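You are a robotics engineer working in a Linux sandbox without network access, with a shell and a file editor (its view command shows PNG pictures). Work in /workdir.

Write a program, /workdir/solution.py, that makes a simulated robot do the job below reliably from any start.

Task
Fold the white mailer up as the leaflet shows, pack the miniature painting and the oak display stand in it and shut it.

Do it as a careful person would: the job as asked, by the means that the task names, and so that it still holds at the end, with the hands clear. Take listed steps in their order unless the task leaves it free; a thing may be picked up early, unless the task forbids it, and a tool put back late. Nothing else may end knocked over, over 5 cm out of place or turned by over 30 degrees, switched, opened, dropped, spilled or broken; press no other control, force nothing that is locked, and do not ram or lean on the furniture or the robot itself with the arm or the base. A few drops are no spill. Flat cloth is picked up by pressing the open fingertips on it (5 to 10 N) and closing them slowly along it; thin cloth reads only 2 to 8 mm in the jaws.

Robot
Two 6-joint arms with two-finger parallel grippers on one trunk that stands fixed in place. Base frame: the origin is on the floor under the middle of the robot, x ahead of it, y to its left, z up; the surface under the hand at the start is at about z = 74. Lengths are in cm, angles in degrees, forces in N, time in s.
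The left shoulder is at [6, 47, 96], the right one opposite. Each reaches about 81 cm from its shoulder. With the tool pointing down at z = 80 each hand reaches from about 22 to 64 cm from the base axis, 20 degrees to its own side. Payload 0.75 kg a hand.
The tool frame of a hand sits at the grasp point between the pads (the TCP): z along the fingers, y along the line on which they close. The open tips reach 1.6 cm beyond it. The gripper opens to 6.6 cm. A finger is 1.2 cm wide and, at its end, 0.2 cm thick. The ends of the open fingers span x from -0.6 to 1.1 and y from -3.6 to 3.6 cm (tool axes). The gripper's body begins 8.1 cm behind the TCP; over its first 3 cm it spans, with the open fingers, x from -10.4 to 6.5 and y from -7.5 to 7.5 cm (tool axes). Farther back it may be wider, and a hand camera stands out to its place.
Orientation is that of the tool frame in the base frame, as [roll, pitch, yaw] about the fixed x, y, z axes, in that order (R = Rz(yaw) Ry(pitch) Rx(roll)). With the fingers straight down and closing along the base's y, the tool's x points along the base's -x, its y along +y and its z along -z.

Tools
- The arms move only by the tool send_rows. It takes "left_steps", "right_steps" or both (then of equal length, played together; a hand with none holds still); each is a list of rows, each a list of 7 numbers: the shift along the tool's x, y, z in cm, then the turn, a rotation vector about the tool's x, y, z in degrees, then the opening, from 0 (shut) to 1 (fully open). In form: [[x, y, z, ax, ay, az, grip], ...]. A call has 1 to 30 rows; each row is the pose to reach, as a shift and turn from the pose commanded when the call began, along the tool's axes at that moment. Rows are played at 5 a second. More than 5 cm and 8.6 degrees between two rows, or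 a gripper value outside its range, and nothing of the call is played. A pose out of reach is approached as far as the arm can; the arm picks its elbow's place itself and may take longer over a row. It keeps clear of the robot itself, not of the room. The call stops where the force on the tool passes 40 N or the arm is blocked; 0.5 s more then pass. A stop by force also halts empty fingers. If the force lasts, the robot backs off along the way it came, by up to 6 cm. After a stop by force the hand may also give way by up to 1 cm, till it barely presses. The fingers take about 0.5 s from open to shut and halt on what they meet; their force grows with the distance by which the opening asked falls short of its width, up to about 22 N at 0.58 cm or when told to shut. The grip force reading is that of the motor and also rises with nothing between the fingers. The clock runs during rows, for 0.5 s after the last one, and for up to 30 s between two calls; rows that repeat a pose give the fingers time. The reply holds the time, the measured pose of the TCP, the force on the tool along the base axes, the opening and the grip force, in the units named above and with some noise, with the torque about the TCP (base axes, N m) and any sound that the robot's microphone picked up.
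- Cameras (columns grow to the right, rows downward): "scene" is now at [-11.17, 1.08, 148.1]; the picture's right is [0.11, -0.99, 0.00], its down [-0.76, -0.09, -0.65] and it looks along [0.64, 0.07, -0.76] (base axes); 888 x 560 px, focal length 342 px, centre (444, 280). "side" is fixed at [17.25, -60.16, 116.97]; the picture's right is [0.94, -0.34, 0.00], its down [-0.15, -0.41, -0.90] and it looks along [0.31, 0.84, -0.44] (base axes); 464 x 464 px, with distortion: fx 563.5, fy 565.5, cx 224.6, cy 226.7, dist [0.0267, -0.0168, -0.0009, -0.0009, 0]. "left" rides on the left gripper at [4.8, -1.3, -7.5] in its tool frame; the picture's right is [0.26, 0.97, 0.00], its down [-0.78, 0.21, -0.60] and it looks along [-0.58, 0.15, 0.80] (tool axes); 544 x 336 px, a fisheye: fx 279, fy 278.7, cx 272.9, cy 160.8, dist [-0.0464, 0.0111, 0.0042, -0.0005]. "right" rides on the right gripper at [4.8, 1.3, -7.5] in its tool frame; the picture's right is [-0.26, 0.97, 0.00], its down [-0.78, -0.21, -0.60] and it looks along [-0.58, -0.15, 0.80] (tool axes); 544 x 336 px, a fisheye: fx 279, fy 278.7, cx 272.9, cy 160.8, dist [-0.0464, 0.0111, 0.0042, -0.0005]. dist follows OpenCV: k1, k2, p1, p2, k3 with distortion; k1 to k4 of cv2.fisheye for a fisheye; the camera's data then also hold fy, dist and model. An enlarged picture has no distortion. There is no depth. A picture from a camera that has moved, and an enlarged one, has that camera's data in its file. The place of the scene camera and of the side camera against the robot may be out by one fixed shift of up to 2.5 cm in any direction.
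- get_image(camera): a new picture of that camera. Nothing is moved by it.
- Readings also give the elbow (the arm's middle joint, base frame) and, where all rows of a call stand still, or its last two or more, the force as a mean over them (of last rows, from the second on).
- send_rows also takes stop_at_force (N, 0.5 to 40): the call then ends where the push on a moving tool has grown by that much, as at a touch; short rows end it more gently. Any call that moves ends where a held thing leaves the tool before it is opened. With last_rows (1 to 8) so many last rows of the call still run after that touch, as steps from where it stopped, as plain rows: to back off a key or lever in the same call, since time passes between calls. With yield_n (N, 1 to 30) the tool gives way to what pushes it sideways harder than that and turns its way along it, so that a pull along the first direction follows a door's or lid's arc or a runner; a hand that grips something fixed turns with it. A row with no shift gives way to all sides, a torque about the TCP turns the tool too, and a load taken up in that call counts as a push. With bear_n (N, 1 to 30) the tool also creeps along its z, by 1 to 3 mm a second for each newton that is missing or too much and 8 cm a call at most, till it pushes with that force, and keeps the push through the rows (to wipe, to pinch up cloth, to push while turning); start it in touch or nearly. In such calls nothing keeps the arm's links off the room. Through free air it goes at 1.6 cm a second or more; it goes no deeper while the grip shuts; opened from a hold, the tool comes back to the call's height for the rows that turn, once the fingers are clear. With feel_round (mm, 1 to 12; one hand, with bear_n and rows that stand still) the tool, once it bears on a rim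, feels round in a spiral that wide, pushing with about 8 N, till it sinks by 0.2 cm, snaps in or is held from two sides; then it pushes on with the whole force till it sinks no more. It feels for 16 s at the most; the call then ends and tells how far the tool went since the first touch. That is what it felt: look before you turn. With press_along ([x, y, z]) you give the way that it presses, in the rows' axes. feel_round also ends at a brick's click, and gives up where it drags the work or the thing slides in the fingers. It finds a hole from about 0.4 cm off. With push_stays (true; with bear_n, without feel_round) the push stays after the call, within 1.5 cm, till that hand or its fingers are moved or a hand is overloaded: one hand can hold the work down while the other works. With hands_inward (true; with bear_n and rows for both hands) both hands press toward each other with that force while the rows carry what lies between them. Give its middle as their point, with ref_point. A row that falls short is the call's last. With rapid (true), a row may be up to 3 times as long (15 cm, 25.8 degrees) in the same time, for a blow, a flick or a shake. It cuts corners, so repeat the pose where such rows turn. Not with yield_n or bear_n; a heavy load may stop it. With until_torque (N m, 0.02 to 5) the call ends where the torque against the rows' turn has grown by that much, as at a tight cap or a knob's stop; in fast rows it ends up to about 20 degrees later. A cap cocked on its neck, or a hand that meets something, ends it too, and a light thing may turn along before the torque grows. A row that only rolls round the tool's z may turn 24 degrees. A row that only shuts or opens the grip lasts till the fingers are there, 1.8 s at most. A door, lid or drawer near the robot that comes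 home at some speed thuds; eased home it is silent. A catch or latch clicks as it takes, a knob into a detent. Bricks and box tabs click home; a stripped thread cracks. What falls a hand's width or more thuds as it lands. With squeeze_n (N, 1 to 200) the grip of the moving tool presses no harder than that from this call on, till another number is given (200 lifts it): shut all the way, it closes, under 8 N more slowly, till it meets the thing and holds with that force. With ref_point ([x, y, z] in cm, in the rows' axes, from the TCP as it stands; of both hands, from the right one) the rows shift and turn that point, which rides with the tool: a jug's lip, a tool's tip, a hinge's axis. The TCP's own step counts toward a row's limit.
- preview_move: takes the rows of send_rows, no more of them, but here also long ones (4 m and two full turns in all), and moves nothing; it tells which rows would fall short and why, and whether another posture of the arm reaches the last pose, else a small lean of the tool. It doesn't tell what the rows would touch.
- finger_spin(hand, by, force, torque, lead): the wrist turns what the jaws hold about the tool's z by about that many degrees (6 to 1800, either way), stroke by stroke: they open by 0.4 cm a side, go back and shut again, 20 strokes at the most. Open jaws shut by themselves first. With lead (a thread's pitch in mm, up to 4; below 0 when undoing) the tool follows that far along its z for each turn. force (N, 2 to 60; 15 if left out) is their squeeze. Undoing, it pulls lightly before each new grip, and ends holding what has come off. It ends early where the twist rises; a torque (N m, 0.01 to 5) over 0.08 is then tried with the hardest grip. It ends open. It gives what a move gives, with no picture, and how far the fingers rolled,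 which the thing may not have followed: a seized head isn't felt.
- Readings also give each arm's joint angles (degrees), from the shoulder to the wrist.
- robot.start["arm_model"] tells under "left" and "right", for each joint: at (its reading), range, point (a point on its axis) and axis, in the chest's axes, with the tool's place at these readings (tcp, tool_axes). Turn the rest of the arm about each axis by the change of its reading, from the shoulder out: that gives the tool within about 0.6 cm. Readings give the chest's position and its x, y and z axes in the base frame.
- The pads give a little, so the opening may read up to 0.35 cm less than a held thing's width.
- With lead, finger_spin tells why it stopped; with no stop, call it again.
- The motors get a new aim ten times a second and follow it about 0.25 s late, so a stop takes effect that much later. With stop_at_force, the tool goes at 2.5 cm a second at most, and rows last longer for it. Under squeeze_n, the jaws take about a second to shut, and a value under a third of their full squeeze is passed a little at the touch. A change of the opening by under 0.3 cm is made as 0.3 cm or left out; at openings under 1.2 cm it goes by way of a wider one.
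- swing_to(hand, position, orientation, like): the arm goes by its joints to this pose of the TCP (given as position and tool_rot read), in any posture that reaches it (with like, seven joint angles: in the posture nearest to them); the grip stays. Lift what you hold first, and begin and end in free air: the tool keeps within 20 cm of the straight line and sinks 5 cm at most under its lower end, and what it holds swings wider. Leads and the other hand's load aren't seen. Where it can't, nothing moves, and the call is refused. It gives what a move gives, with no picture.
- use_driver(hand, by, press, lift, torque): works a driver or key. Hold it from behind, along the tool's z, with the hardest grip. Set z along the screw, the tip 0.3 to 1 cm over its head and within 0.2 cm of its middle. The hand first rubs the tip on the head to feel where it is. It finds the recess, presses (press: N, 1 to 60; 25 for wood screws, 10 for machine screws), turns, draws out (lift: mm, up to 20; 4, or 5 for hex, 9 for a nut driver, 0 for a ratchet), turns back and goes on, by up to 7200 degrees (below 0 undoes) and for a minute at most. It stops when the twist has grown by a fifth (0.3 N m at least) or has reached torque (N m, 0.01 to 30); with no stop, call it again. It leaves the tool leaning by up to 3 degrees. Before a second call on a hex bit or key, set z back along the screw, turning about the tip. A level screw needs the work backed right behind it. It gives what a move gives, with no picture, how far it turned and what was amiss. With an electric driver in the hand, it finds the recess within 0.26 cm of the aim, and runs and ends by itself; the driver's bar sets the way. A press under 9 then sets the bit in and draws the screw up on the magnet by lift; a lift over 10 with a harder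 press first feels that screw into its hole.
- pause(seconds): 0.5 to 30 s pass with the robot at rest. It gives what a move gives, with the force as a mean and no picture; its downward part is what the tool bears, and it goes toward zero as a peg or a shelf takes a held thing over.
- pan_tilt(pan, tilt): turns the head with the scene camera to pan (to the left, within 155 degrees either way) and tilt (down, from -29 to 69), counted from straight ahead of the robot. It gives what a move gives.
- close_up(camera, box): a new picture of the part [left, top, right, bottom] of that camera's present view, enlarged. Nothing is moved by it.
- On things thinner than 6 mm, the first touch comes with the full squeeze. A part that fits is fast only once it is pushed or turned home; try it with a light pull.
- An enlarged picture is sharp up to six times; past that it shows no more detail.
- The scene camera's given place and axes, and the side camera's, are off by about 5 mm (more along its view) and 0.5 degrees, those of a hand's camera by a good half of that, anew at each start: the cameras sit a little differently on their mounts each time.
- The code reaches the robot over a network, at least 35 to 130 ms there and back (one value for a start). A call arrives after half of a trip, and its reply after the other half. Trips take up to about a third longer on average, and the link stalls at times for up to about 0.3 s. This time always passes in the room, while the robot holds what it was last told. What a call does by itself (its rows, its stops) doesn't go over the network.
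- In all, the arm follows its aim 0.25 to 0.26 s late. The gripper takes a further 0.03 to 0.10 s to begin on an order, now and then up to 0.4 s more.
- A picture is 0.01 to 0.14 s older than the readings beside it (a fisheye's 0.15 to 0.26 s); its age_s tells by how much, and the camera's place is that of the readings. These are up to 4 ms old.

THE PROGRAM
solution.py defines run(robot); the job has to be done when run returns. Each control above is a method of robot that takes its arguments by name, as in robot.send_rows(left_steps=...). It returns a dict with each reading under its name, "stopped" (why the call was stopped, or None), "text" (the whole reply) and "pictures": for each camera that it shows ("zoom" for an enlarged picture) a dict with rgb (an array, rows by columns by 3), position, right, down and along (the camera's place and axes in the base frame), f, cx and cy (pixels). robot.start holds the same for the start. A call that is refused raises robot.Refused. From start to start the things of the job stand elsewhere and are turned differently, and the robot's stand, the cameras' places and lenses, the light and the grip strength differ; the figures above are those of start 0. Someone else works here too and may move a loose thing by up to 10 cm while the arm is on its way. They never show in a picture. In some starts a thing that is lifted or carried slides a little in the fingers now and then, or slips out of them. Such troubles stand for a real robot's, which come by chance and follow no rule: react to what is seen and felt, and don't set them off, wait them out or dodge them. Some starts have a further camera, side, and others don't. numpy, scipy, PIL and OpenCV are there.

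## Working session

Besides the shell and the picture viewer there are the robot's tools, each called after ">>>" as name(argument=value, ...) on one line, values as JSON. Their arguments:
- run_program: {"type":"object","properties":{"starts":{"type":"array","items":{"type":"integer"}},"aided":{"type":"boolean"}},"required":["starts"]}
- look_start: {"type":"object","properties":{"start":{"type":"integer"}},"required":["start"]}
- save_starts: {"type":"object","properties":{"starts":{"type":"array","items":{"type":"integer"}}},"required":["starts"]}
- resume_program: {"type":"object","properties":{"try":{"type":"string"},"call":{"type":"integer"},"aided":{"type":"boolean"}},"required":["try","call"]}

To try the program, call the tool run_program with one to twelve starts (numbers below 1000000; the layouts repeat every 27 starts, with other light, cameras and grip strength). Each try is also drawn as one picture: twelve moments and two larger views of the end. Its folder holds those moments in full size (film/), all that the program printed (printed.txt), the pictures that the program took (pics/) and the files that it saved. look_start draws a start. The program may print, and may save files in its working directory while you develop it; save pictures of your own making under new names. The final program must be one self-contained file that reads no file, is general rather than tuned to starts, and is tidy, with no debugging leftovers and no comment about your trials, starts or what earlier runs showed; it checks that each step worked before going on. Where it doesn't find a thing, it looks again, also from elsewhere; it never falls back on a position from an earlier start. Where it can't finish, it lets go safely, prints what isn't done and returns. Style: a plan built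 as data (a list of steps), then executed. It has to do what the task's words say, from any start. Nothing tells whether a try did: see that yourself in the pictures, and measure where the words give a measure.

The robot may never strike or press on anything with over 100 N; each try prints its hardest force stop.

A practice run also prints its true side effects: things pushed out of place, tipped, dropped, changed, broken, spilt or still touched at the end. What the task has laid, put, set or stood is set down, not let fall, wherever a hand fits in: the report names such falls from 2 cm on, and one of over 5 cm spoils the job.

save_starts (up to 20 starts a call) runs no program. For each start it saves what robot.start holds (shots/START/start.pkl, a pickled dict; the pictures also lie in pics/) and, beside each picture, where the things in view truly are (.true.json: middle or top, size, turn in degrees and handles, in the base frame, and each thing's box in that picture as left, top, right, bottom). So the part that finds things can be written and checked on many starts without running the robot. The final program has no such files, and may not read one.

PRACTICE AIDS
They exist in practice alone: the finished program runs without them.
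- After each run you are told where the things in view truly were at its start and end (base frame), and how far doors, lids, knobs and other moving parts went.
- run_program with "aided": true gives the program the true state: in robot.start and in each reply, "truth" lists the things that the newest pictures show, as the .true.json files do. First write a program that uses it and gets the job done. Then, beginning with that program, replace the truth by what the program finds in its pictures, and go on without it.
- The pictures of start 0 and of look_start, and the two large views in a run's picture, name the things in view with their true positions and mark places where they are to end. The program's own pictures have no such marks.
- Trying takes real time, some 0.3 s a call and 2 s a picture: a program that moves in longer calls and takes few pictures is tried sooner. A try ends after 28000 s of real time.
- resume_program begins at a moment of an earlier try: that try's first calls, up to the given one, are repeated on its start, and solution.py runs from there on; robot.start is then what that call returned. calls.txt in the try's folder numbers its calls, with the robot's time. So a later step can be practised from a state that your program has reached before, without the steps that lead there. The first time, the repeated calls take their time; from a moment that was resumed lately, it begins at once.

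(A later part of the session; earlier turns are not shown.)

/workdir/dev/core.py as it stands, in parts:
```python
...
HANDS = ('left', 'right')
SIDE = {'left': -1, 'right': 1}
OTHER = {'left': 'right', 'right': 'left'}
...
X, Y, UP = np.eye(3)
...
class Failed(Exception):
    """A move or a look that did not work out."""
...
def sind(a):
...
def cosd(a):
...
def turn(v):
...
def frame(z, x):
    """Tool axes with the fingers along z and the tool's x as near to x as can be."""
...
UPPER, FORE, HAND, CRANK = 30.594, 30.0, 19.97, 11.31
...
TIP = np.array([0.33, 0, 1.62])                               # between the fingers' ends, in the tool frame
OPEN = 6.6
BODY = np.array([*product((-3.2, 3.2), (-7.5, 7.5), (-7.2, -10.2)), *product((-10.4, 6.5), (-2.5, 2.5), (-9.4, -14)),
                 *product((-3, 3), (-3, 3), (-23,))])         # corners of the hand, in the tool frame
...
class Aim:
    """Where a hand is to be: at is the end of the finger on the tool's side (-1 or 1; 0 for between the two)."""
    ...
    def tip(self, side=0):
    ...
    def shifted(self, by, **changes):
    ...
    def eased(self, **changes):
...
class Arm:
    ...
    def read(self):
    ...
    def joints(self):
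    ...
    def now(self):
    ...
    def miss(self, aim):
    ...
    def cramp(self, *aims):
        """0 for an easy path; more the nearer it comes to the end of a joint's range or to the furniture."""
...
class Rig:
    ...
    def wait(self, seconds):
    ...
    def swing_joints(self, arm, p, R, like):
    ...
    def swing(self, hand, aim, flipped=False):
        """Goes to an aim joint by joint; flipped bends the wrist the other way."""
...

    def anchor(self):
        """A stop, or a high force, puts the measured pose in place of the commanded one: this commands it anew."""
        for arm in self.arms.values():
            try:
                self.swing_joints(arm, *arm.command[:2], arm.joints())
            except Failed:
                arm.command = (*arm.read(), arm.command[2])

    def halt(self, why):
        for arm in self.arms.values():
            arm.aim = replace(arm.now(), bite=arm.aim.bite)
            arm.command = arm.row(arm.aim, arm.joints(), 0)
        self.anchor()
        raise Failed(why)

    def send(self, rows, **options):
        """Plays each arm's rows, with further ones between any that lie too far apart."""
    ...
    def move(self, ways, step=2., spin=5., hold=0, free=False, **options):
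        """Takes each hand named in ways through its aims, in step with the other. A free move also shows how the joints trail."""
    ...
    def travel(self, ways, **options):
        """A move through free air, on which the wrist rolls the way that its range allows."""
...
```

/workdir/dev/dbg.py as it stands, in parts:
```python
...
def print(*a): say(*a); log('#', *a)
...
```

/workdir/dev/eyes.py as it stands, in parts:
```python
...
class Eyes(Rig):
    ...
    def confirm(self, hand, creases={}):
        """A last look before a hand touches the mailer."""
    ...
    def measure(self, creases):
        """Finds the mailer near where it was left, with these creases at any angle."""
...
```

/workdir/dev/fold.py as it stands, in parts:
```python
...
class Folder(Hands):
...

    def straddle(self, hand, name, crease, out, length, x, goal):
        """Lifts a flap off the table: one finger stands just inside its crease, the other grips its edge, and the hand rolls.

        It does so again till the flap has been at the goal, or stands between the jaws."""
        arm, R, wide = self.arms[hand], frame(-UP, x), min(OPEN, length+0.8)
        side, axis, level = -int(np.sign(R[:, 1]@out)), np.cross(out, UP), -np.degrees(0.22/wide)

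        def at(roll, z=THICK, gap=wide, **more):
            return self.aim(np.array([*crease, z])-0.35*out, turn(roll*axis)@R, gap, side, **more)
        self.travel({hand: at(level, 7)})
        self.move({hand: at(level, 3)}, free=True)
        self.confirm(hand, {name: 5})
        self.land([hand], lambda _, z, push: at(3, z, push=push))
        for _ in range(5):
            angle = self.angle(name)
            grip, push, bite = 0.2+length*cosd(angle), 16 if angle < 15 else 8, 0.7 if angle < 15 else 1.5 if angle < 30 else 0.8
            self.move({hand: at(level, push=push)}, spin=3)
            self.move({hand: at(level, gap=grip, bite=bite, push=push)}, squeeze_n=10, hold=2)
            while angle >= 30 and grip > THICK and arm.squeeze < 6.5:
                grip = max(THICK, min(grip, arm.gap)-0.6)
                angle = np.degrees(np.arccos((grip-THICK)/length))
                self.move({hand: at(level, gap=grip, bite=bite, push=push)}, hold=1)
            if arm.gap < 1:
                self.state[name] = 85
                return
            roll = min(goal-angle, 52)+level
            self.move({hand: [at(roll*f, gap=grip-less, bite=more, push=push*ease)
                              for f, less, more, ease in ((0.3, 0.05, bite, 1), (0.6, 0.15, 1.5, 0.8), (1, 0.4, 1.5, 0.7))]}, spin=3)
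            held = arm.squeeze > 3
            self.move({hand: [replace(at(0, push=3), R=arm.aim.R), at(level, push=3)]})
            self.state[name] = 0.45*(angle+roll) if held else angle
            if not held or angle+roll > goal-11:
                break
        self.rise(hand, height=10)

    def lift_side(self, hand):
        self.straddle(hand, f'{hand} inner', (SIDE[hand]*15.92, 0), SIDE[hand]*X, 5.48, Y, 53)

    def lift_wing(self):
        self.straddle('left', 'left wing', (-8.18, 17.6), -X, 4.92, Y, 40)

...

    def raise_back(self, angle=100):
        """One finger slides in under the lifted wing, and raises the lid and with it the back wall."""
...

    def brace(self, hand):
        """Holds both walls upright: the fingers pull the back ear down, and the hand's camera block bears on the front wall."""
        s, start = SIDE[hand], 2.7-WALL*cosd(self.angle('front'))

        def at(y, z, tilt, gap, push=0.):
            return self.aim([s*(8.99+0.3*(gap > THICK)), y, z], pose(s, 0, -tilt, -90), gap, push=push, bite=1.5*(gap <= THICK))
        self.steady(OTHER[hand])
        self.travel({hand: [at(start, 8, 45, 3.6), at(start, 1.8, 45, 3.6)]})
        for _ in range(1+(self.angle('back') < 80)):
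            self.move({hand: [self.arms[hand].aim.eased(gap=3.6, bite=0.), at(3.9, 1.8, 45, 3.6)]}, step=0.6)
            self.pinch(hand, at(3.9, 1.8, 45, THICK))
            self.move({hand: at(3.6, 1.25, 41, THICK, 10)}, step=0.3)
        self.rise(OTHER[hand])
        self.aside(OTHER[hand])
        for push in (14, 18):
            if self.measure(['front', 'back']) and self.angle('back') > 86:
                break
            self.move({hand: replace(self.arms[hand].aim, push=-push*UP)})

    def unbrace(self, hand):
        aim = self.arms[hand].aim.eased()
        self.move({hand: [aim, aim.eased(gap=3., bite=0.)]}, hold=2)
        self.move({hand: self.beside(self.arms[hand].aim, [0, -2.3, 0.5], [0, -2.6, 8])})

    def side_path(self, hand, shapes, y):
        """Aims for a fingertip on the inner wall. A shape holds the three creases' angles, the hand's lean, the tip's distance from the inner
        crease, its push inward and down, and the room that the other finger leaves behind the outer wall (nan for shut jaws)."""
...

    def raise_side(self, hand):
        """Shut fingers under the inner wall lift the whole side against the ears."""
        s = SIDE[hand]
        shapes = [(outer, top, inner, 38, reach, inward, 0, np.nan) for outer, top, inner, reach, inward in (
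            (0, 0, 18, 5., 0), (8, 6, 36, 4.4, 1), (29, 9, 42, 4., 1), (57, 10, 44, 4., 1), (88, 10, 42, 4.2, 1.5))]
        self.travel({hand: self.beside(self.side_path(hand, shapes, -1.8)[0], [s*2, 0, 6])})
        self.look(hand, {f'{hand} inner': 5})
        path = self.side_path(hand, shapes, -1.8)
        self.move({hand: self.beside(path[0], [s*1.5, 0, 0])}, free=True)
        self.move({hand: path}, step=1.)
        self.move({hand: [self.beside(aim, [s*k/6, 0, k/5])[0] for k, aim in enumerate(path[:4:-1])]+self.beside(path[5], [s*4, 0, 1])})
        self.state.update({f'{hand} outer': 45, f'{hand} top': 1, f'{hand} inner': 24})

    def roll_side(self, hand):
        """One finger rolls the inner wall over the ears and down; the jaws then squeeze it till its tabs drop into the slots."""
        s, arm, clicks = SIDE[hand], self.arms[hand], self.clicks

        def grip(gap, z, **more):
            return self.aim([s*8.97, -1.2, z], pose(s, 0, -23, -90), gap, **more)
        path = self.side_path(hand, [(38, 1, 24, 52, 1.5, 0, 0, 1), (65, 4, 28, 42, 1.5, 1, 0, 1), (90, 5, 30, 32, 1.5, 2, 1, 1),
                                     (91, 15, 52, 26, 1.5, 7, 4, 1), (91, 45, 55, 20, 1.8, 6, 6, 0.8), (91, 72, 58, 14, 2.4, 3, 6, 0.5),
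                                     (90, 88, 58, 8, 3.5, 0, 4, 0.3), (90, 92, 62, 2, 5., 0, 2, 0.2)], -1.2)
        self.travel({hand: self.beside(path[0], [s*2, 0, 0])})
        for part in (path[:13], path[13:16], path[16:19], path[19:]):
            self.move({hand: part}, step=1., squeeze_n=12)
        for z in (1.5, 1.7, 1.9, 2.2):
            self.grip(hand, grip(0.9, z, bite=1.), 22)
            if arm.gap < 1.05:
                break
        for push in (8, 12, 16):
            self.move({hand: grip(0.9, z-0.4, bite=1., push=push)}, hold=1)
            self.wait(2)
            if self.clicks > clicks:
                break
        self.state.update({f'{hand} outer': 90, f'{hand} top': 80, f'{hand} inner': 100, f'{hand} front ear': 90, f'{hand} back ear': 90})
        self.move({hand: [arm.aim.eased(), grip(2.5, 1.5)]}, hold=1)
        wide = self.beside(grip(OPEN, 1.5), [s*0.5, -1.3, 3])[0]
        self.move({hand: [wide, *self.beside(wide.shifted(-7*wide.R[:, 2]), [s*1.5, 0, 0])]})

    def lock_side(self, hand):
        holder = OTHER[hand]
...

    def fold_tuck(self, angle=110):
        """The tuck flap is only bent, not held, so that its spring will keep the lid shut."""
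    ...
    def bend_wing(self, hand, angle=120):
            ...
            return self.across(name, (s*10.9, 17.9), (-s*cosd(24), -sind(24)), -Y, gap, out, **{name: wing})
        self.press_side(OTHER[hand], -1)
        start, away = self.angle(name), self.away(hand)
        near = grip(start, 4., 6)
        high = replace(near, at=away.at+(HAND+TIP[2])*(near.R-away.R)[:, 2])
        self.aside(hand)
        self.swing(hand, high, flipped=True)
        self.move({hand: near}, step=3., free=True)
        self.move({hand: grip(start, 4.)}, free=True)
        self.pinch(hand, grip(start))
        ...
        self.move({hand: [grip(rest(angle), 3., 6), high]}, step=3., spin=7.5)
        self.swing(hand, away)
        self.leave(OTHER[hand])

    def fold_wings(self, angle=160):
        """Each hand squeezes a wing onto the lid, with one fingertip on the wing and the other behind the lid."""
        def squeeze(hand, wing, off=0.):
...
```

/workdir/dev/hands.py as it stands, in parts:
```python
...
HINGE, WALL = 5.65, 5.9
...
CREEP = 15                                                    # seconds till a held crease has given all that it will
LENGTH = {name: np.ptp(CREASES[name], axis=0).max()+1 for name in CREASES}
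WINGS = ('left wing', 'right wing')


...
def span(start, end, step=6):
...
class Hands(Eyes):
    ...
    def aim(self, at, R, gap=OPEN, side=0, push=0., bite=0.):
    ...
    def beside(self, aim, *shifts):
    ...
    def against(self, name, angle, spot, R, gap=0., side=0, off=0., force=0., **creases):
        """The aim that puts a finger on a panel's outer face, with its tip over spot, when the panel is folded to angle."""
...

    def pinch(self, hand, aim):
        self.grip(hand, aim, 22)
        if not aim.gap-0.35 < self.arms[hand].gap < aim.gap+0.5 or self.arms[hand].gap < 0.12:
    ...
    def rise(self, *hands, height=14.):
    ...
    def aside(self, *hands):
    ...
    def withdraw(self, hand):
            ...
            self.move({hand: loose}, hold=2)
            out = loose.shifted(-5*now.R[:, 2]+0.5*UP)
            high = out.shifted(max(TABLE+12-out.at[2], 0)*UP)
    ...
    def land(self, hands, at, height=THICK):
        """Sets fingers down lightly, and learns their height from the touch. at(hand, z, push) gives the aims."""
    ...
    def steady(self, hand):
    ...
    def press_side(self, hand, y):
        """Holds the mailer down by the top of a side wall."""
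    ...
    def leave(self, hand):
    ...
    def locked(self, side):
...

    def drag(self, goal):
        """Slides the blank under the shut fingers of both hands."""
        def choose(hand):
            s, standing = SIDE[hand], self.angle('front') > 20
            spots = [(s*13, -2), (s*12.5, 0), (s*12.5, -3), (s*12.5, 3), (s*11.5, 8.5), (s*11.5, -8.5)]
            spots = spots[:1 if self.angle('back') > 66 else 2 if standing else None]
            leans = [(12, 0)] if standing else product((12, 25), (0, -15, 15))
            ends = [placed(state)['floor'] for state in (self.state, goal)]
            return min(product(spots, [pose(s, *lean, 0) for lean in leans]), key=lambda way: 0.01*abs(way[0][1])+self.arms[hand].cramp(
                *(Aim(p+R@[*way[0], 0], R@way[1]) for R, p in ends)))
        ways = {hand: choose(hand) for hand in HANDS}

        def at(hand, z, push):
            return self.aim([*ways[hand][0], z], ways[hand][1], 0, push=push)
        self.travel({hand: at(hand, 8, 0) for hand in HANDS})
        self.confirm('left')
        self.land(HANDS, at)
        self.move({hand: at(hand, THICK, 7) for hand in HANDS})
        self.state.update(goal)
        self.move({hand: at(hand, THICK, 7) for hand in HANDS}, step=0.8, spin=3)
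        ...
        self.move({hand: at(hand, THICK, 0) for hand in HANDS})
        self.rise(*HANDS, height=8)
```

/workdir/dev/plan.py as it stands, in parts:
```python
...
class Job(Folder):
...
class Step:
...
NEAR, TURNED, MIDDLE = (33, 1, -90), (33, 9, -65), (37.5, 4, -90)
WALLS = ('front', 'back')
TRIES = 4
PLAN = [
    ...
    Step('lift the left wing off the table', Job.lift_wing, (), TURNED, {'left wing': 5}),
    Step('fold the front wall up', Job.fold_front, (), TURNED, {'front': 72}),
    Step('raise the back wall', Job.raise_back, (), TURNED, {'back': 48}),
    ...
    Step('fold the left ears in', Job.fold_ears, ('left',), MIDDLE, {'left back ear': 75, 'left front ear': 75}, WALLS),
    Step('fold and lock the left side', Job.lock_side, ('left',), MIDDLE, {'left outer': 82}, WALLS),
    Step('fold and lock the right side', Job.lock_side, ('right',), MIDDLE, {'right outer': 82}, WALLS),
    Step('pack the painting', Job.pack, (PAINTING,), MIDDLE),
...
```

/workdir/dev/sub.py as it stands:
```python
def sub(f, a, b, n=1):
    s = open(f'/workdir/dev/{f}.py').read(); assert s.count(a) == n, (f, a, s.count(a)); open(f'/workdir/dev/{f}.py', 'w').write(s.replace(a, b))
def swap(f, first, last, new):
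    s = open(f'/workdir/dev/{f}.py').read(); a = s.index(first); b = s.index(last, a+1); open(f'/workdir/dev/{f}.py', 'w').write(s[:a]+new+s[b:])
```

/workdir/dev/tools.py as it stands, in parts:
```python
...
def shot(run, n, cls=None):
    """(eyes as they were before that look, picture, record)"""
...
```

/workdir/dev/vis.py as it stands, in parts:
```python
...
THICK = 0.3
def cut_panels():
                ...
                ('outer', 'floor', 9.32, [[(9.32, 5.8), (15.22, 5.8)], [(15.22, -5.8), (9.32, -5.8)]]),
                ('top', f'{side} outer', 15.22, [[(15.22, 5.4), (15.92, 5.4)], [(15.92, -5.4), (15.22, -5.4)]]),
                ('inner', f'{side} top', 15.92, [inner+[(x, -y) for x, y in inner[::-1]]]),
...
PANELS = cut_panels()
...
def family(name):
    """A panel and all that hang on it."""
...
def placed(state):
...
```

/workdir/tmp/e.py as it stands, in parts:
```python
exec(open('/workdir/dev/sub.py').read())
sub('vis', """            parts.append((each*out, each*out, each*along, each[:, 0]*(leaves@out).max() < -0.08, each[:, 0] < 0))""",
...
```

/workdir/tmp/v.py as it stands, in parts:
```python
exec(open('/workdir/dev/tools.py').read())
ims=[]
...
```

```bash
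cd /workdir && cat > /tmp/ed.py <<'EOF'
exec(open('/workdir/dev/sub.py').read())
# A
swap('core', '    def anchor(self):', '    def halt(', '''    def anchor(self):
        """A stop, or a high force, puts the measured pose in place of the commanded one: this commands it anew."""
        for _ in range(3):
            stopped = False
            for arm in self.arms.values():
                try:
                    self.swing_joints(arm, *arm.command[:2], arm.joints())
                    stopped = stopped or self.last['stopped']
                except Failed:
                    arm.command = (*arm.read(), arm.command[2])
            if not stopped:
                return
        for arm in self.arms.values():
            arm.command = (*arm.read(), arm.command[2])

''')
# B, C
swap('fold', '    def straddle(', '    def raise_back(', '''    def straddle(self, hand, name, crease, out, length, x, goal):
        """Lifts a flap off the table: one finger stands just inside its crease, the other grips its edge, and the hand rolls.

        It does so again till the flap has been at the goal."""
        arm, R, wide = self.arms[hand], frame(-UP, x), min(OPEN, length+0.8)
        side, axis = -int(np.sign(R[:, 1]@out)), np.cross(out, UP)

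        def at(roll, z=THICK, gap=wide, **more):
            return self.aim(np.array([*crease, z])-0.35*out, turn(roll*axis)@R, gap, side, **more)

        def height(finger):
            return arm.now().tip(finger)[2]
        self.travel({hand: at(0, 7)})
        self.move({hand: at(0, 3)}, free=True)
        self.confirm(hand, {name: 5})
        self.land([hand], lambda _, z, push: at(3, z, push=push))
        self.move({hand: at(3, push=12)})
        drop = height(side)                                   # from the card to the table, as the two fingers feel it
        self.move({hand: at(-9, wide*sind(9), push=12)}, spin=3)
        drop = np.clip(drop-height(-side)-0.04, -0.2, 0.7)
        level = -np.degrees(drop/wide)
        for _ in range(5):
            angle = self.angle(name)
            grip, push, bite = 0.2+length*cosd(angle), 16 if angle < 15 else 8, 0.7 if angle < 15 else 1.5 if angle < 30 else 0.8
            self.move({hand: at(level, push=push)}, spin=3)
            if angle < 15:
                level += np.degrees((height(side)-height(-side)-drop)/wide)
            self.move({hand: at(level, gap=grip, bite=bite, push=push)}, squeeze_n=10, hold=2)
            while angle >= 30 and grip > THICK and arm.squeeze < 6.5:
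                grip = max(THICK, min(grip, arm.gap)-0.6)
                angle = np.degrees(np.arccos((grip-THICK)/length))
                self.move({hand: at(level, gap=grip, bite=bite, push=push)}, hold=1)
            roll = min(goal-angle, 52)+level
            self.move({hand: [at(roll*f, gap=max(grip-less, THICK), bite=more, push=push*ease)
                              for f, less, more, ease in ((0.3, 0.05, bite, 1), (0.6, 0.15, 1.5, 0.8), (1, 0.4, 1.5, 0.7))]}, spin=3)
            held = arm.squeeze > 3
            self.wait(CREEP*(angle > 60))
            self.move({hand: [replace(at(0, push=3), R=arm.aim.R), at(level, push=3)]})
            self.state[name] = 0.45*(angle+roll) if held else angle
            if not held or angle+roll > goal-11:
                break
        self.rise(hand, height=10)

    def lift_side(self, hand):
        self.straddle(hand, f'{hand} inner', (SIDE[hand]*15.92, 0), SIDE[hand]*X, 5.48, Y, 53)

    def lift_wing(self):
        self.straddle('left', 'left wing', (-8.18, 17.6), -X, 4.92, Y, 40)

    def lift_front(self):
        self.straddle('left', 'front', (4, -HINGE), -Y, WALL, -X, 116)

    def fold_front(self, angle=141):
        def grip(front, gap=THICK, out=0., push=0.):
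            return self.across('front', (4, -HINGE-2), (0, 1), -X, gap, out, push, front=front)
        above = self.aim([4, -HINGE-2.6, 8], frame(-UP, -X))
        self.travel({'left': above})
        self.confirm('left', {'front': 5})
        start = max(self.angle('front'), 50)
        self.move({'left': [above.shifted(-6*UP), grip(start, 3.)]}, free=True)
        self.pinch('left', grip(start))
        self.move({'left': [grip(front, push=5) for front in span(start, angle)]}, spin=3)
        self.wait(CREEP)
        self.move({'left': [grip(front, push=3) for front in span(angle, 84)]})
        self.state['front'] = 82
        self.move({'left': grip(84, 2.5)}, hold=1)
        self.move({'left': grip(84, 2.5, 9)})

''')
# D
swap('fold', '    def brace(', '    def unbrace(', '''    def brace(self, hand):
        """Holds both walls upright: the hand's camera block bears on the front wall, and the fingers pull the back ear down."""
        s, y = SIDE[hand], -5.72

        def at(y, tilt, gap, up=0., push=0.):
            R = pose(s, 0, -tilt, -90)
            return self.aim([s*(8.99+0.3*(gap > THICK)), y, 5.7+up]-R@BLOCK, R, gap, push=push, bite=1.5*(gap <= THICK))
        clear = -HINGE-1.3-WALL*cosd(self.angle('front'))
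        self.travel({hand: [at(clear, 52, 3.6, 6), at(clear, 52, 3.6)]})
        for _ in range(3):
            self.steady(OTHER[hand])
            self.move({hand: [self.arms[hand].aim.eased(gap=3.6, bite=0.), at(y, 52, 3.6)]}, step=0.6)
            self.pinch(hand, at(y, 52, THICK), 9)
            self.move({hand: at(y, 45, THICK, push=9)}, step=0.3, spin=2)
            self.pinch(hand, self.arms[hand].aim)
            self.rise(OTHER[hand])
            self.aside(OTHER[hand])
            if not self.measure(WALLS):
                raise Failed('the mailer is not where it was')
            if min(map(self.angle, WALLS)) > 86:
                return
            y += np.clip(89-self.angle('front'), 0, 5)/12
        if min(map(self.angle, WALLS)) < 84:
            raise Failed('the front and back walls do not stand upright')

''')
sub('hands', "WINGS = ('left wing', 'right wing')\n", "WALLS, WINGS = ('front', 'back'), ('left wing', 'right wing')\n")
sub('plan', "WALLS = ('front', 'back')\n", "")
sub('core', "OPEN = 6.6\n", "BLOCK = np.array([4.47, 0, -9.12])                            # from there to the edge of the hand camera's block\nOPEN = 6.6\n")
sub('hands', '''    def pinch(self, hand, aim):
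        self.grip(hand, aim, 22)''', '''    def pinch(self, hand, aim, squeeze=22):
        self.grip(hand, aim, squeeze)''')
# H
sub('hands', "out = loose.shifted(-5*now.R[:, 2]+0.5*UP)", "out = loose.shifted(-7*now.R[:, 2]+0.5*UP, gap=OPEN if 0.12 < now.gap < 2 else loose.gap)")
# J
sub('fold', '''        self.press_side(OTHER[hand], -1)
        start, away = self.angle(name), self.away(hand)
        near = grip(start, 4., 6)
        high = replace(near, at=away.at+(HAND+TIP[2])*(near.R-away.R)[:, 2])
        self.aside(hand)
        self.swing(hand, high, flipped=True)
        self.move({hand: near}, step=3., free=True)
''', '''        away, near = self.away(hand), grip(self.angle(name), 4.)
        high = replace(near, at=away.at+(HAND+TIP[2])*(near.R-away.R)[:, 2])
        self.aside(*HANDS)
        self.swing(hand, high, flipped=True)
        self.press_side(OTHER[hand], -1)
        start = self.angle(name)
        self.move({hand: grip(start, 4., 6)}, step=3., free=True)
''')
sub('fold', '''        self.swing(hand, away)
        self.leave(OTHER[hand])
''', '''        self.leave(OTHER[hand])
        self.aside(OTHER[hand])
        self.swing(hand, away)
''')
# I
swap('hands', '    def drag(', '        self.confirm(\'left\')', '''    def drag(self, goal):
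        """Slides the blank under the shut fingers of both hands, or of one where the other cannot reach it."""
        standing = self.angle('front') > 20
        spots = [(13, -2), (12.5, 0), (12.5, -3), (12.5, 3), (11.5, 8.5), (11.5, -8.5)][:1 if self.angle('back') > 66 else 2 if standing else None]

        def choose(hand, spots, goal):
            s, ends = SIDE[hand], [placed(state)['floor'] for state in (self.state, goal)]
            leans = [(12, 0)] if standing else product((12, 25), (0, -15, 15))
            return min(((0.01*abs(y)+self.arms[hand].cramp(*(Aim(p+R@[s*x, y, 0], R@tool) for R, p in ends)), (s*x, y), tool)
                        for (x, y), tool in product(spots, [pose(s, *lean, 0) for lean in leans])), key=lambda way: way[0])
        ways = {hand: choose(hand, spots, goal) for hand in HANDS}
        if max(way[0] for way in ways.values()) > 3:
            goal = {**goal, 'yaw': self.state['yaw']}
            ways = dict([min(((hand, choose(hand, [(0, 0)], goal)) for hand in HANDS), key=lambda way: way[1][0])])

        def at(hand, z, push):
            return self.aim([*ways[hand][1], z], ways[hand][2], 0, push=push)
        self.travel({hand: at(hand, 9, 0) for hand in ways})
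''')
swap('hands', '        self.confirm(\'left\')', '        self.rise(*HANDS, height=8)', '''        self.confirm(min(ways))
        self.land(ways, at)
        self.move({hand: at(hand, THICK, 7) for hand in ways})
        self.state.update(goal)
        self.move({hand: at(hand, THICK, 7) for hand in ways}, step=0.8, spin=3)
        misses = {hand: np.clip(self.arms[hand].miss(self.arms[hand].aim), -1.5, 1.5)*[1, 1, 0] for hand in ways}
        self.move({hand: self.arms[hand].aim.shifted(miss) for hand, miss in misses.items()}, step=0.5)
        self.move({hand: at(hand, THICK, 0) for hand in ways})
''')
sub('hands', "self.rise(*HANDS, height=8)", "self.rise(*ways, height=8)")
EOF
python3 /tmp/ed.py && for s in 0 7; do awk '/^== 11/,/^== 12/' runs/062_start$s/log.txt | cut -c1-170 | grep -E "raise_side|roll_side|grip|click|wait|look|#" | head -36; echo; done
```

```text
  look#54 left ok 60 0.28 err 0.03,0.03,-0.03,0.00,0.01,0.21 at 38.42,4.04,-89.14 off -0.1,-0.4,-0.1
  look#55 scene ok 347 0.90 err 0.00,-0.00,0.00,0.01,0.00,0.01 at 37.58,4.00,-89.35 off -0.0,-0.4,-0.3 f=73/73 b=70/68 lid=-0/-1
  look#56 left ok 45 0.32 err 0.30,0.35,0.04,-0.01,-0.11,0.17 at 37.40,3.79,-89.39 off -0.2,-0.6,-0.4
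723 grip:2 r 8.85,3.83,1.78 m0.1,0.1,0.0 gap0.2 g22 F13,-7,6 box 37.8,4.2,-90 RbE=89
728 grip:2 r 9.07,3.78,1.71 m-0.1,0.1,0.1 gap0.2 g22 F13,-5,1 box 37.8,4.0,-90 RbE=89
  look#57 scene ok 262 0.68 err -0.04,0.01,-0.01,-0.00,0.00,-0.18 at 37.91,3.62,-90.20 off 0.0,-0.4,-0.2 f=89/90 b=87/85 lid=-2/-1
740 raise_side:5 l -23.24,-1.94,6.79 m0.1,0.1,0.1 gap0.0 g17 F0,6,6 
  look#58 left ok 72 0.44 err -0.06,-0.09,0.08,-0.19,-0.22,-0.04 at 37.93,3.63,-90.24 off 0.0,-0.4,-0.2 Lin=22/22
743 raise_side:8 l -22.59,-1.81,0.94 m-0.1,0.0,-0.0 gap0.0 g16 F-4,-10,8 
749 raise_side:9 l -6.26,-1.81,9.65 m-0.1,0.0,-0.0 gap0.0 g17 F-11,-9,4 box 38.0,4.1,-90 LbE=89 LfE=89 Lin=43 Lout=87 Ltop=9
751 raise_side:10 l -21.14,-1.80,7.47 m-0.1,-0.0,-0.0 gap0.0 g17 F4,11,-6 Lin=24 Lout=41 Ltop=1
754 roll_side:9 l -17.47,-1.02,5.43 m0.1,-0.2,0.0 gap2.99 g0 F-1,-8,7 LbE=84 LfE=86
758 roll_side:11 l -6.34,-1.41,6.37 m-0.6,0.2,0.1 gap4.17 g0 F-11,-7,6 b=85 LbE=90 LfE=90 Lin=47 Lout=90 Ltop=53
759 roll_side:11 l -6.25,-1.47,4.59 m-0.3,0.3,0.3 gap3.62 g1 F-12,-7,5 Lin=55 Lout=85 Ltop=76
760 roll_side:11 l -6.53,-1.38,2.88 m0.1,0.2,0.4 gap3.35 g0 F-11,-7,6 Lin=58 Lout=89 Ltop=95
762 roll_side:11 l -6.18,-1.24,1.53 m-0.0,0.0,0.1 gap3.35 g0 F-11,-7,6 Lin=60 Ltop=97
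763 grip:2 l -8.91,-1.07,1.58 m-0.1,-0.1,-0.1 gap0.83 g22 F11,7,-9 box 38.0,4.2,-91 Lin=110 Ltop=70
765 roll_side:17 l -8.89,-1.09,1.56 m-0.1,-0.1,-0.5 gap0.83 g22 F-8,-5,24 
  wait Lin=105 Ltop=75
769 roll_side:17 l -8.88,-1.07,1.48 m-0.1,-0.1,-0.4 gap0.83 g21 F-9,-8,27 Lin=104 Ltop=77
  ! pause ['heard: click, click']
  wait Lin=100 Ltop=80
773 roll_side:22 l -9.03,-1.15,1.39 m0.1,-0.1,0.1 gap2.53 g0 F1,3,-6 box 38.0,4.2,-90 b=87
774 roll_side:24 l -10.96,-5.21,10.68 m-0.0,-0.0,0.3 gap6.54 g0 F13,9,-5 
  look#59 scene ok 264 0.83 err 0.02,-0.07,-0.00,0.01,0.00,-0.06 at 37.99,3.81,-90.65 off -0.0,-0.4,-0.7 f=89/90 b=89/88 lid=-2/-1 Lout=91/90

  look#54 left ok 45 0.32 err 0.02,0.32,0.02,-0.28,-0.03,-0.04 at 37.97,3.91,-89.34 off -0.2,-0.4,-0.3
673 grip:2 r 8.76,3.81,1.87 m0.2,0.1,-0.1 gap0.2 g29 F10,-5,4 RbE=88
678 grip:2 r 8.80,3.89,1.77 m0.2,0.0,0.0 gap0.2 g29 F2,-1,-2 RbE=89
  look#55 scene ok 214 0.56 err 0.02,0.00,0.00,0.01,-0.00,-0.10 at 38.10,4.06,-89.21 off -0.2,-0.1,-1.2 f=93/92 b=76/74 lid=-1/0
  look#56 scene ok 211 0.55 err 0.03,0.01,-0.00,0.00,-0.00,-0.10 at 38.14,4.04,-89.54 off -0.3,-0.2,-0.5 f=92/92 b=78/76 lid=-1/0
693 raise_side:5 l -23.07,-1.83,6.81 m-0.1,0.0,0.1 gap0.0 g12 F-1,3,4 b=81
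  look#57 left NO 25 0.14 err -0.22,0.21,-0.08,-0.04,-0.08,-0.16 at 38.14,4.04,-89.54 off -0.4,-0.2,0.5 Lin=19/22
696 raise_side:8 l -22.55,-1.85,0.92 m-0.1,0.0,-0.0 gap0.0 g12 F-4,-7,8 box 38.5,4.2,-90
701 raise_side:9 l -6.31,-1.73,9.77 m-0.0,-0.1,-0.2 gap0.0 g12 F-8,-8,4 b=84 LbE=88 LfE=89 Lin=48 Lout=82 Ltop=11
704 raise_side:10 l -21.07,-1.90,7.56 m-0.1,0.1,-0.1 gap0.0 g12 F4,9,-5 f=90 Lin=26 Lout=38 Ltop=1
706 roll_side:9 l -17.43,-1.27,5.48 m0.0,0.1,-0.0 gap2.97 g0 F-1,-8,7 LbE=83 LfE=86
711 roll_side:11 l -6.57,-1.34,6.41 m-0.3,0.1,0.1 gap4.14 g0 F-9,-6,9 LbE=90 LfE=90 Lin=49 Lout=90 Ltop=52
712 roll_side:11 l -6.15,-1.42,4.81 m-0.4,0.2,0.1 gap3.61 g0 F-10,-7,6 box 38.6,4.0,-90 b=86 Lin=56 Lout=85 Ltop=74
713 roll_side:11 l -6.41,-1.31,3.02 m-0.0,0.1,0.3 gap3.33 g1 F-8,-4,7 Lin=62 Lout=89 Ltop=91
715 roll_side:11 l -6.27,-1.20,1.66 m0.1,0.0,-0.0 gap3.33 g0 F-9,-5,6 Ltop=98
716 grip:2 l -8.66,-1.25,1.83 m-0.3,0.0,-0.3 gap0.87 g19 F10,5,1 box 38.5,4.2,-91 b=88 Lin=107 Ltop=73 RbE=88
718 roll_side:17 l -8.68,-1.17,1.75 m-0.3,-0.0,-0.7 gap0.84 g20 F-3,-7,23 
  wait Lin=103 Ltop=77
  ! send_rows ['heard: click, click']
722 roll_side:17 l -8.68,-1.15,1.72 m-0.3,-0.0,-0.6 gap0.87 g21 F-12,-11,26 Lin=100 Ltop=80
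  wait 
726 roll_side:22 l -8.83,-1.21,1.60 m-0.1,0.0,-0.1 gap2.49 g0 F7,4,-6 
728 roll_side:24 l -11.00,-5.19,10.96 m0.0,-0.0,-0.0 gap6.61 g0 F12,8,-6 
  look#58 scene ok 238 0.73 err -0.40,-0.01,0.00,0.01,-0.01,0.80 at 38.86,3.64,-92.18 off -0.1,-0.3,-1.2 f=89/90 b=90/89 lid=-1/0 Lout=90/90
```

```bash
cd /workdir && cat > /tmp/ed.py <<'EOF'
exec(open('/workdir/dev/sub.py').read())
sub('fold', '''        self.travel({hand: [at(clear, 52, 3.6, 6), at(clear, 52, 3.6)]})
        for _ in range(3):
            self.steady(OTHER[hand])
            self.move({hand: [self.arms[hand].aim.eased(gap=3.6, bite=0.), at(y, 52, 3.6)]}, step=0.6)
''', '''        for again in range(3):
            self.steady(OTHER[hand])
            if not again:
                self.travel({hand: [at(clear, 52, 3.6, 6), at(clear, 52, 3.6)]})
            self.move({hand: [self.arms[hand].aim.eased(gap=3.6, bite=0.), at(y, 52, 3.6)]}, step=0.6)
''')
swap('fold', '    def side_path(', '    def fold_tuck(', '''    def raise_side(self, hand):
        """The lower finger of the open hand goes in under the inner wall, and lifts the whole side against the ears."""
        s, R = SIDE[hand], pose(SIDE[hand], 50, -10, -90)
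        side = -int(np.sign(R[2, 1]))

        def under(x, z):
            return self.aim([s*x, -1.8, z], R, OPEN, side)

        def lift(start, end):
            return [self.against(f'{hand} inner', 31, (s*17.92, -1.8), R, OPEN, side, **{f'{hand} outer': outer, f'{hand} top': 5})
                    for outer in span(start, end)]
        self.steady(OTHER[hand])
        self.travel({hand: under(24, 6)})
        self.move({hand: under(22.6, 0.9)}, free=True)
        self.move({hand: [under(17.6, 0.9), *lift(8, 88)]}, step=1.)
        self.wait(3)
        self.state.update({f'{hand} outer': 43, f'{hand} top': 1, f'{hand} inner': 24})
        path = lift(88, 25)
        self.move({hand: [*path, path[-1].shifted(-7*path[-1].R[:, 2])]})
        self.rise(OTHER[hand])

    def side_path(self, hand, shapes, y):
        """Aims for a fingertip on the inner wall. A shape holds the three creases' angles, the hand's lean, the tip's distance from the inner
        crease, its push inward and down, and the room that the other finger leaves behind the outer wall."""
        s, aims = SIDE[hand], []
        for i in np.arange(0, len(shapes)-0.9, 1/3):
            outer, top, inner, tilt, reach, inward, down, spare = (np.interp(i, range(len(shapes)), v) for v in shapes.T)
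            R, creases = pose(s, tilt, np.interp(tilt, [8, 30], [-24, -10]), -90), {f'{hand} outer': outer, f'{hand} top': top}
            aim = self.against(f'{hand} inner', inner, (s*(15.92+reach), y), R, side=int(np.sign(-s*R[0, 1])), **creases)
            axes, origin = placed({**self.state, **creases})[f'{hand} outer']
            behind = np.max(aim.side*(aim.at-origin-np.array([[s*15.22, 0, -THICK/2], [s*13, 0, -THICK/2]])@axes.T)@aim.R[:, 1])
            aims.append(replace(aim, gap=float(np.clip(behind+spare, 3*(outer < 89 and spare > 0.5), OPEN)), push=self.axes@[-s*inward, 0, -down]))
        return aims

    def roll_side(self, hand):
        """One finger rolls the inner wall over the ears and down; the jaws then squeeze it till its tabs drop into the slots."""
        s, arm, clicks = SIDE[hand], self.arms[hand], self.clicks

        def grip(gap, z, **more):
            return self.aim([s*8.97, -1.2, z], pose(s, 0, -23, -90), gap, **more)
        shapes = np.array([(0, 0, 0, 52, 1.5, 0, 0, 1), (65, 4, 28, 42, 1.5, 1, 0, 1), (90, 5, 30, 32, 1.5, 2, 1, 1),
                           (91, 15, 52, 26, 1.5, 7, 4, 1), (91, 45, 55, 20, 1.8, 6, 6, 0.8), (91, 72, 58, 14, 2.4, 3, 6, 0.5),
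                           (90, 88, 58, 8, 3.5, 0, 4, 0.3), (90, 92, 62, 2, 5., 0, 2, 0.2)])
        shapes[:, :3] = np.maximum(shapes[:, :3], [self.angle(f'{hand} {part}')-less for part, less in (('outer', 4), ('top', 0), ('inner', 0))])
        if self.angle(f'{hand} top') > 15:                    # the inner wall lies too flat to be pushed inward: the other finger has to do it
            shapes[1:4, 7] = 0.1
        path = self.side_path(hand, shapes, -1.2)
        self.travel({hand: self.beside(path[0], [s*5, 0, 5], [s*2, 0, 0.5])})
        for parts in ((path[:13], path[13:16], path[16:19], path[19:]), (path[18:19], path[19:])):
            for part in parts:
                self.move({hand: part}, step=1., squeeze_n=12)
            for z in (1.5, 1.7, 1.9, 2.2):
                self.grip(hand, grip(0.9, z, bite=1.), 22)
                if arm.gap < 1.05:
                    break
            for push in (9, 13, 16, 19):
                if self.clicks == clicks:
                    self.move({hand: grip(0.9, z-0.4, bite=1., push=push)}, hold=1)
                    self.wait(2)
            self.move({hand: [arm.aim.eased(), grip(2.5, 1.5)]}, hold=1)
            if self.clicks > clicks:
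                break
        self.state.update({f'{hand} outer': 90, f'{hand} top': 80, f'{hand} inner': 100, f'{hand} front ear': 90, f'{hand} back ear': 90})
        wide = self.beside(grip(OPEN, 1.5), [s*0.5, -1.3, 3])[0]
        self.move({hand: [wide, *self.beside(wide.shifted(-7*wide.R[:, 2]), [s*1.5, 0, 0])]})

    def lock_side(self, hand):
        holder = OTHER[hand]
        hold, free = (self.hold_box, self.free_box) if self.locked(holder) else (self.brace, self.unbrace)
        hold(holder)
        self.roll_side(hand)
        free(holder)

''')
sub('plan', '''    Step('fold the front wall up', Job.fold_front''', '''    Step('raise the front wall', Job.lift_front, (), TURNED, {'front': 44}),
    Step('fold the front wall up', Job.fold_front''')
sub('plan', '''    Step('fold and lock the left side', Job.lock_side, ('left',), MIDDLE, {'left outer': 82}, WALLS),
    Step('fold and lock the right side',''', '''    Step('raise the left side', Job.raise_side, ('left',), MIDDLE, {'left outer': 28}, WALLS),
    Step('roll the left side over and lock it', Job.lock_side, ('left',), MIDDLE, {'left outer': 82}, WALLS),
    Step('raise the right side', Job.raise_side, ('right',), MIDDLE, {'right outer': 28}),
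    Step('roll the right side over and lock it',''')
EOF
python3 /tmp/ed.py && grep -n "Lout=\|Rout=" runs/062_start*/log.txt | grep look | cut -c1-200
```

```text
runs/062_start0/log.txt:357:  look#59 scene ok 264 0.83 err 0.02,-0.07,-0.00,0.01,0.00,-0.06 at 37.99,3.81,-90.65 off -0.0,-0.4,-0.7 f=89/90 b=89/88 lid=-2/-1 Lout=91/90
runs/062_start0/log.txt:387:  look#62 scene ok 221 0.88 err 0.02,0.01,-0.00,0.01,0.00,-0.30 at 37.58,4.10,-90.07 off 0.1,-0.3,-0.1 f=89/90 b=91/88 lid=-2/-1 Rout=90/90
runs/062_start1/log.txt:302:  look#49 scene ok 257 0.80 err -0.33,-0.11,-0.00,0.01,0.00,0.74 at 37.97,4.42,-85.09 off -0.2,-0.1,-0.1 f=75/75 b=81/80 lid=2/-0 Lout=52/51
runs/062_start1/log.txt:304:  look#50 scene ok 260 0.81 err 0.00,-0.00,0.00,0.01,0.00,-0.00 at 37.97,4.41,-85.11 off -0.2,-0.1,-0.1 f=75/75 b=81/80 lid=1/-0 Lout=52/51
runs/062_start1/log.txt:334:  look#54 scene ok 260 0.80 err 0.29,0.08,0.01,-0.01,0.00,-0.67 at 39.19,4.54,-82.66 off -0.2,-0.1,-0.7 f=75/75 b=83/82 lid=0/-0 Lout=44/45
runs/062_start1/log.txt:361:  look#57 scene ok 130 0.40 err 0.34,0.27,0.00,-0.01,-0.00,-3.14 at 39.59,3.87,-79.05 off -1.4,-0.3,-0.1 f=85/75 b=79/82 lid=1/-0 Lout=41/42
runs/062_start12/log.txt:366:  look#62 scene ok 289 0.75 err 0.25,0.04,-0.01,0.02,0.01,-0.53 at 38.20,3.14,-86.69 off -0.2,0.3,0.3 f=81/81 b=81/80 lid=-2/-1 Lout=30/30
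runs/062_start12/log.txt:394:  look#65 scene ok 288 0.75 err 0.16,-0.26,-0.01,0.02,0.01,-0.17 at 39.00,2.03,-82.75 off -0.2,0.3,0.3 f=81/81 b=82/81 lid=-2/-1 Lout=34/34
runs/062_start12/log.txt:426:  look#68 scene NO 31 0.09 err 0.03,-0.25,0.00,-0.00,0.00,-0.02 at 39.57,2.10,-84.90 off -3.8,-4.8,17.1 f=57/80 b=79/78 lid=-2/-1 Lout=60/16
runs/062_start12/log.txt:427:  look#70 scene ok 184 0.49 err -0.79,0.02,-0.00,-0.00,0.00,1.74 at 42.79,7.08,-100.92 off -0.6,0.2,1.1 f=84/80 b=78/78 lid=-1/-1 Lout=24/16
runs/062_start2/log.txt:321:  look#51 scene ok 255 0.79 err -0.79,-0.08,-0.00,-0.00,-0.00,1.56 at 39.89,2.77,-94.60 off -0.5,0.3,0.4 f=72/73 b=80/80 lid=1/-0 Lout=50/51
runs/062_start2/log.txt:323:  look#52 scene ok 255 0.79 err -0.01,0.00,-0.00,-0.00,-0.00,-0.03 at 39.91,2.75,-94.61 off -0.5,0.2,0.4 f=72/73 b=81/80 lid=1/-0 Lout=50/51
runs/062_start2/log.txt:354:  look#57 scene ok 245 0.76 err -0.79,0.10,0.00,-0.01,0.00,-0.39 at 41.39,2.33,-93.81 off -0.6,0.3,0.2 f=71/71 b=82/81 lid=2/-0 Lout=48/47
runs/062_start2/log.txt:384:  look#62 scene ok 119 0.37 err 0.42,0.08,0.00,-0.01,0.03,-2.66 at 41.18,2.03,-91.74 off -2.3,0.4,0.3 f=87/72 b=75/82 lid=3/-0 Lout=54/51
runs/062_start3/log.txt:320:  look#51 scene ok 295 0.77 err 0.06,0.01,0.00,0.00,0.00,-0.13 at 38.66,3.91,-88.28 off 0.3,-0.1,-0.3 f=80/81 b=79/78 lid=1/0 Lout=2/0
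runs/062_start3/log.txt:372:  look#57 scene ok 257 0.83 err 0.11,-0.03,-0.00,0.01,0.00,-0.19 at 38.16,3.99,-88.51 off 0.3,-0.1,-0.5 f=80/81 b=83/82 lid=1/0 Lout=-0/0
runs/062_start3/log.txt:374:  look#58 scene ok 256 0.83 err 0.01,-0.00,-0.00,0.01,0.00,-0.02 at 38.16,3.99,-88.49 off 0.3,-0.1,-0.5 f=80/81 b=83/82 lid=1/0 Lout=0/0
runs/062_start3/log.txt:410:  look#62 scene ok 241 0.76 err -1.53,-0.42,0.00,-0.01,0.00,3.59 at 39.67,3.48,-93.83 off 0.3,-0.0,-0.8 f=80/81 b=82/82 lid=1/0 Lout=93/0
runs/062_start3/log.txt:421:  look#64 scene ok 244 0.77 err -0.00,-0.01,0.00,-0.01,0.00,0.03 at 39.67,3.39,-94.05 off 0.3,-0.1,-0.0 f=80/81 b=82/81 lid=1/0 Rout=0/0
runs/062_start3/log.txt:431:  look#66 scene ok 242 0.77 err 0.03,0.00,0.00,-0.00,0.00,-0.06 at 39.58,3.51,-94.76 off 0.3,-0.1,-0.8 f=80/80 b=82/81 lid=1/0 Rout=0/0
runs/062_start3/log.txt:441:  look#68 scene ok 238 0.76 err 0.02,0.00,0.00,-0.01,0.00,-0.05 at 39.51,3.43,-95.01 off 0.3,-0.2,-1.0 f=80/80 b=82/81 lid=1/0 Rout=0/0
runs/062_start7/log.txt:336:  look#58 scene ok 238 0.73 err -0.40,-0.01,0.00,0.01,-0.01,0.80 at 38.86,3.64,-92.18 off -0.1,-0.3,-1.2 f=89/90 b=90/89 lid=-1/0 Lout=90/90
runs/062_start7/log.txt:374:  look#63 scene ok 186 0.74 err -0.01,0.01,-0.00,0.01,0.00,-0.07 at 37.50,4.38,-89.51 off -0.1,-0.2,-0.5 f=89/90 b=91/89 lid=-1/0 Rout=90/90
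```

```bash
cd /workdir && for s in 0 1 2 3 5 7 8 12; do echo -n "$s: "; grep -E "look#[0-9]+ scene|^==" runs/062_start$s/log.txt | awk '/^==/{printf "[%s] ", $2; next}{printf "%s ", $5}'; echo; done
```

```text
0: [0] 0.74 0.75 [1] 0.75 [2] 0.75 [3] 0.76 0.77 [4] 0.76 0.76 0.77 0.77 0.76 [5] 0.71 0.75 [6] 0.78 0.77 [7] 0.82 [8] 0.77 0.79 [9] 0.67 0.86 [10] 0.91 [11] 0.90 0.68 0.83 [12] 0.88 [13] 0.87 0.87 0.79 0.86 0.86 [14] 0.86 0.86 [15] 0.86 [16] 0.89 [17] 0.84 [18] 0.87 [19] 0.84 0.72 
1: [0] 0.99 0.99 [1] 0.99 [2] 0.99 [3] 0.93 0.94 [4] 0.96 [5] 0.88 0.89 [6] 0.79 [7] 0.75 [8] 0.75 0.79 [9] 0.78 [10] 0.83 [11] 0.65 0.65 0.80 0.81 0.50 0.32 0.80 0.51 0.40 0.39 0.47 
2: [0] 0.77 0.76 [1] 0.76 [2] 0.76 [3] 0.97 0.97 [4] 0.97 [5] 0.93 0.93 [6] 0.94 0.88 [7] 0.73 [8] 0.79 0.76 [9] 0.82 [10] 0.83 [11] 0.63 0.62 0.79 0.79 0.68 0.34 0.34 0.76 0.67 0.42 0.52 0.37 0.35 0.37 
3: [0] 0.99 1.00 [1] 1.00 [2] 0.99 [3] 0.98 0.88 0.88 [4] 0.88 [5] 0.85 0.87 [6] 0.80 [7] 0.74 [8] 0.75 0.81 [9] 0.78 [10] 0.85 [11] 0.65 0.65 0.77 0.74 0.52 0.83 0.83 0.58 0.76 [12] 0.77 0.77 0.76 
5: [0] 0.82 0.81 [1] 0.81 [2] 0.81 0.81 0.81 
7: [0] 0.82 0.82 [1] 0.83 [2] 0.83 0.83 0.83 [3] 0.70 0.73 0.72 [4] 0.73 [5] 0.60 0.63 [6] 0.63 [7] 0.65 [8] 0.54 0.68 0.65 [9] 0.69 [10] 0.74 [11] 0.56 0.55 0.73 [12] 0.72 0.74 [13] 0.69 0.74 0.74 [14] 0.44 0.75 0.75 [15] 0.82 [16] 0.87 0.85 [17] 0.86 [18] 0.83 [19] 0.74 
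8: [0] 0.84 0.79 [1] 0.79 [2] 0.79 [3] 0.68 0.67 0.65 [4] 0.66 0.67 0.65 [5] 0.57 0.62 [6] 0.58 0.61 0.02 0.48 [7] 0.52 0.52 0.52 
12: [0] 0.80 0.77 [1] 0.77 [2] 0.77 0.77 0.77 [3] 0.72 0.75 [4] 0.74 [5] 0.62 0.68 [6] 0.72 0.74 0.69 0.63 [7] 0.72 [8] 0.57 0.75 0.69 [9] 0.71 [10] 0.80 [11] 0.61 0.61 0.75 0.39 0.75 0.43 0.09 0.49 0.43 0.36 
```

```bash
cd /workdir && cat > /tmp/t1.py <<'EOF'
exec(open('/workdir/dev/tools.py').read())
import time
for run, n, side in [('062_start0',59,'left'),('062_start0',62,'right'),('062_start7',58,'left'),('062_start7',63,'right'),('062_start1',50,'left'),('062_start1',54,'left'),('062_start12',62,'left'),('062_start12',65,'left'),('062_start2',52,'left'),('062_start2',57,'left'),('062_start3',51,'left'),('062_start3',58,'left'),('062_start3',64,'left'),('062_start3',66,'left'),('062_start3',66,'right')]:
    e, pic, s = shot(run, n); T = s['true']
    e.measure(['front', 'back'])
    view = e.view('scene', pic)[0]; name = f'{side} outer'; keys = [f'{side} {k}' for k in ('outer', 'top', 'inner')]
    state = {**e.state, **dict(zip(keys, (45, 1, 24)))}
    others, *_, shown = mailer_shape(view, state, [k for k in PANELS if k not in family(name)]).edges(state, True)
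    taken = view.pixels(others[shown]); t0 = time.time()
    def sc(v):
        st = {**state, **dict(zip(keys, v))}
        return mailer_shape(view, st, family(name)).score(st, taken)
    opts = [(a, t, i) for a in range(0, 76, 3) for t, i in ((1, 23), (6, 32), (14, 42), (28, 50), (42, 56), (52, 66))]
    S = np.array([sc(v) for v in opts]); b = np.argsort(-S)[:2]
    print(run, n, side, 'true', [round(T[k]) for k in keys], 'locked %.1f' % max(sc((a, 80, 100)) for a in (88, 90, 92)), [(opts[i], round(S[i], 1)) for i in b], '%.1fs' % (time.time()-t0))
EOF
python3 /tmp/t1.py
```

```text
062_start0 59 left true [90, 80, 100] locked 4.0 [((57, 42, 56), np.float32(-1.8)), ((75, 52, 66), np.float32(-1.9))] 0.8s
062_start0 62 right true [90, 79, 100] locked 4.0 [((54, 42, 56), np.float32(-0.9)), ((45, 52, 66), np.float32(-1.3))] 0.8s
062_start7 58 left true [90, 80, 100] locked 3.9 [((57, 42, 56), np.float32(-1.7)), ((54, 52, 66), np.float32(-1.9))] 0.8s
062_start7 63 right true [90, 80, 100] locked 4.0 [((45, 52, 66), np.float32(-1.5)), ((54, 42, 56), np.float32(-1.6))] 0.8s
062_start1 50 left true [51, 34, 72] locked -0.6 [((48, 52, 66), np.float32(5.1)), ((57, 42, 56), np.float32(4.5))] 0.7s
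062_start1 54 left true [45, 35, 72] locked 0.2 [((48, 42, 56), np.float32(4.2)), ((51, 42, 56), np.float32(3.9))] 0.9s
062_start12 62 left true [30, 1, 25] locked -0.8 [((30, 6, 32), np.float32(7.3)), ((27, 6, 32), np.float32(5.8))] 0.9s
062_start12 65 left true [34, 1, 25] locked 0.8 [((33, 1, 23), np.float32(9.0)), ((36, 1, 23), np.float32(8.8))] 0.8s
062_start2 52 left true [51, 34, 72] locked -0.6 [((48, 52, 66), np.float32(6.6)), ((57, 42, 56), np.float32(6.3))] 0.9s
062_start2 57 left true [47, 48, 52] locked -0.5 [((51, 42, 56), np.float32(6.2)), ((54, 42, 56), np.float32(5.2))] 0.9s
062_start3 51 left true [0, -1, 32] locked 0.3 [((3, 1, 23), np.float32(9.0)), ((6, 1, 23), np.float32(8.0))] 0.9s
062_start3 58 left true [0, -1, 32] locked 2.5 [((3, 1, 23), np.float32(9.1)), ((0, 6, 32), np.float32(8.3))] 0.9s
062_start3 64 left true [0, -1, 32] locked 2.2 [((3, 1, 23), np.float32(9.1)), ((0, 1, 23), np.float32(8.4))] 0.9s
062_start3 66 left true [0, -1, 32] locked 2.0 [((3, 1, 23), np.float32(9.0)), ((0, 1, 23), np.float32(8.7))] 0.8s
062_start3 66 right true [0, 0, 22] locked -0.4 [((0, 1, 23), np.float32(9.2)), ((3, 1, 23), np.float32(7.2))] 0.7s
```

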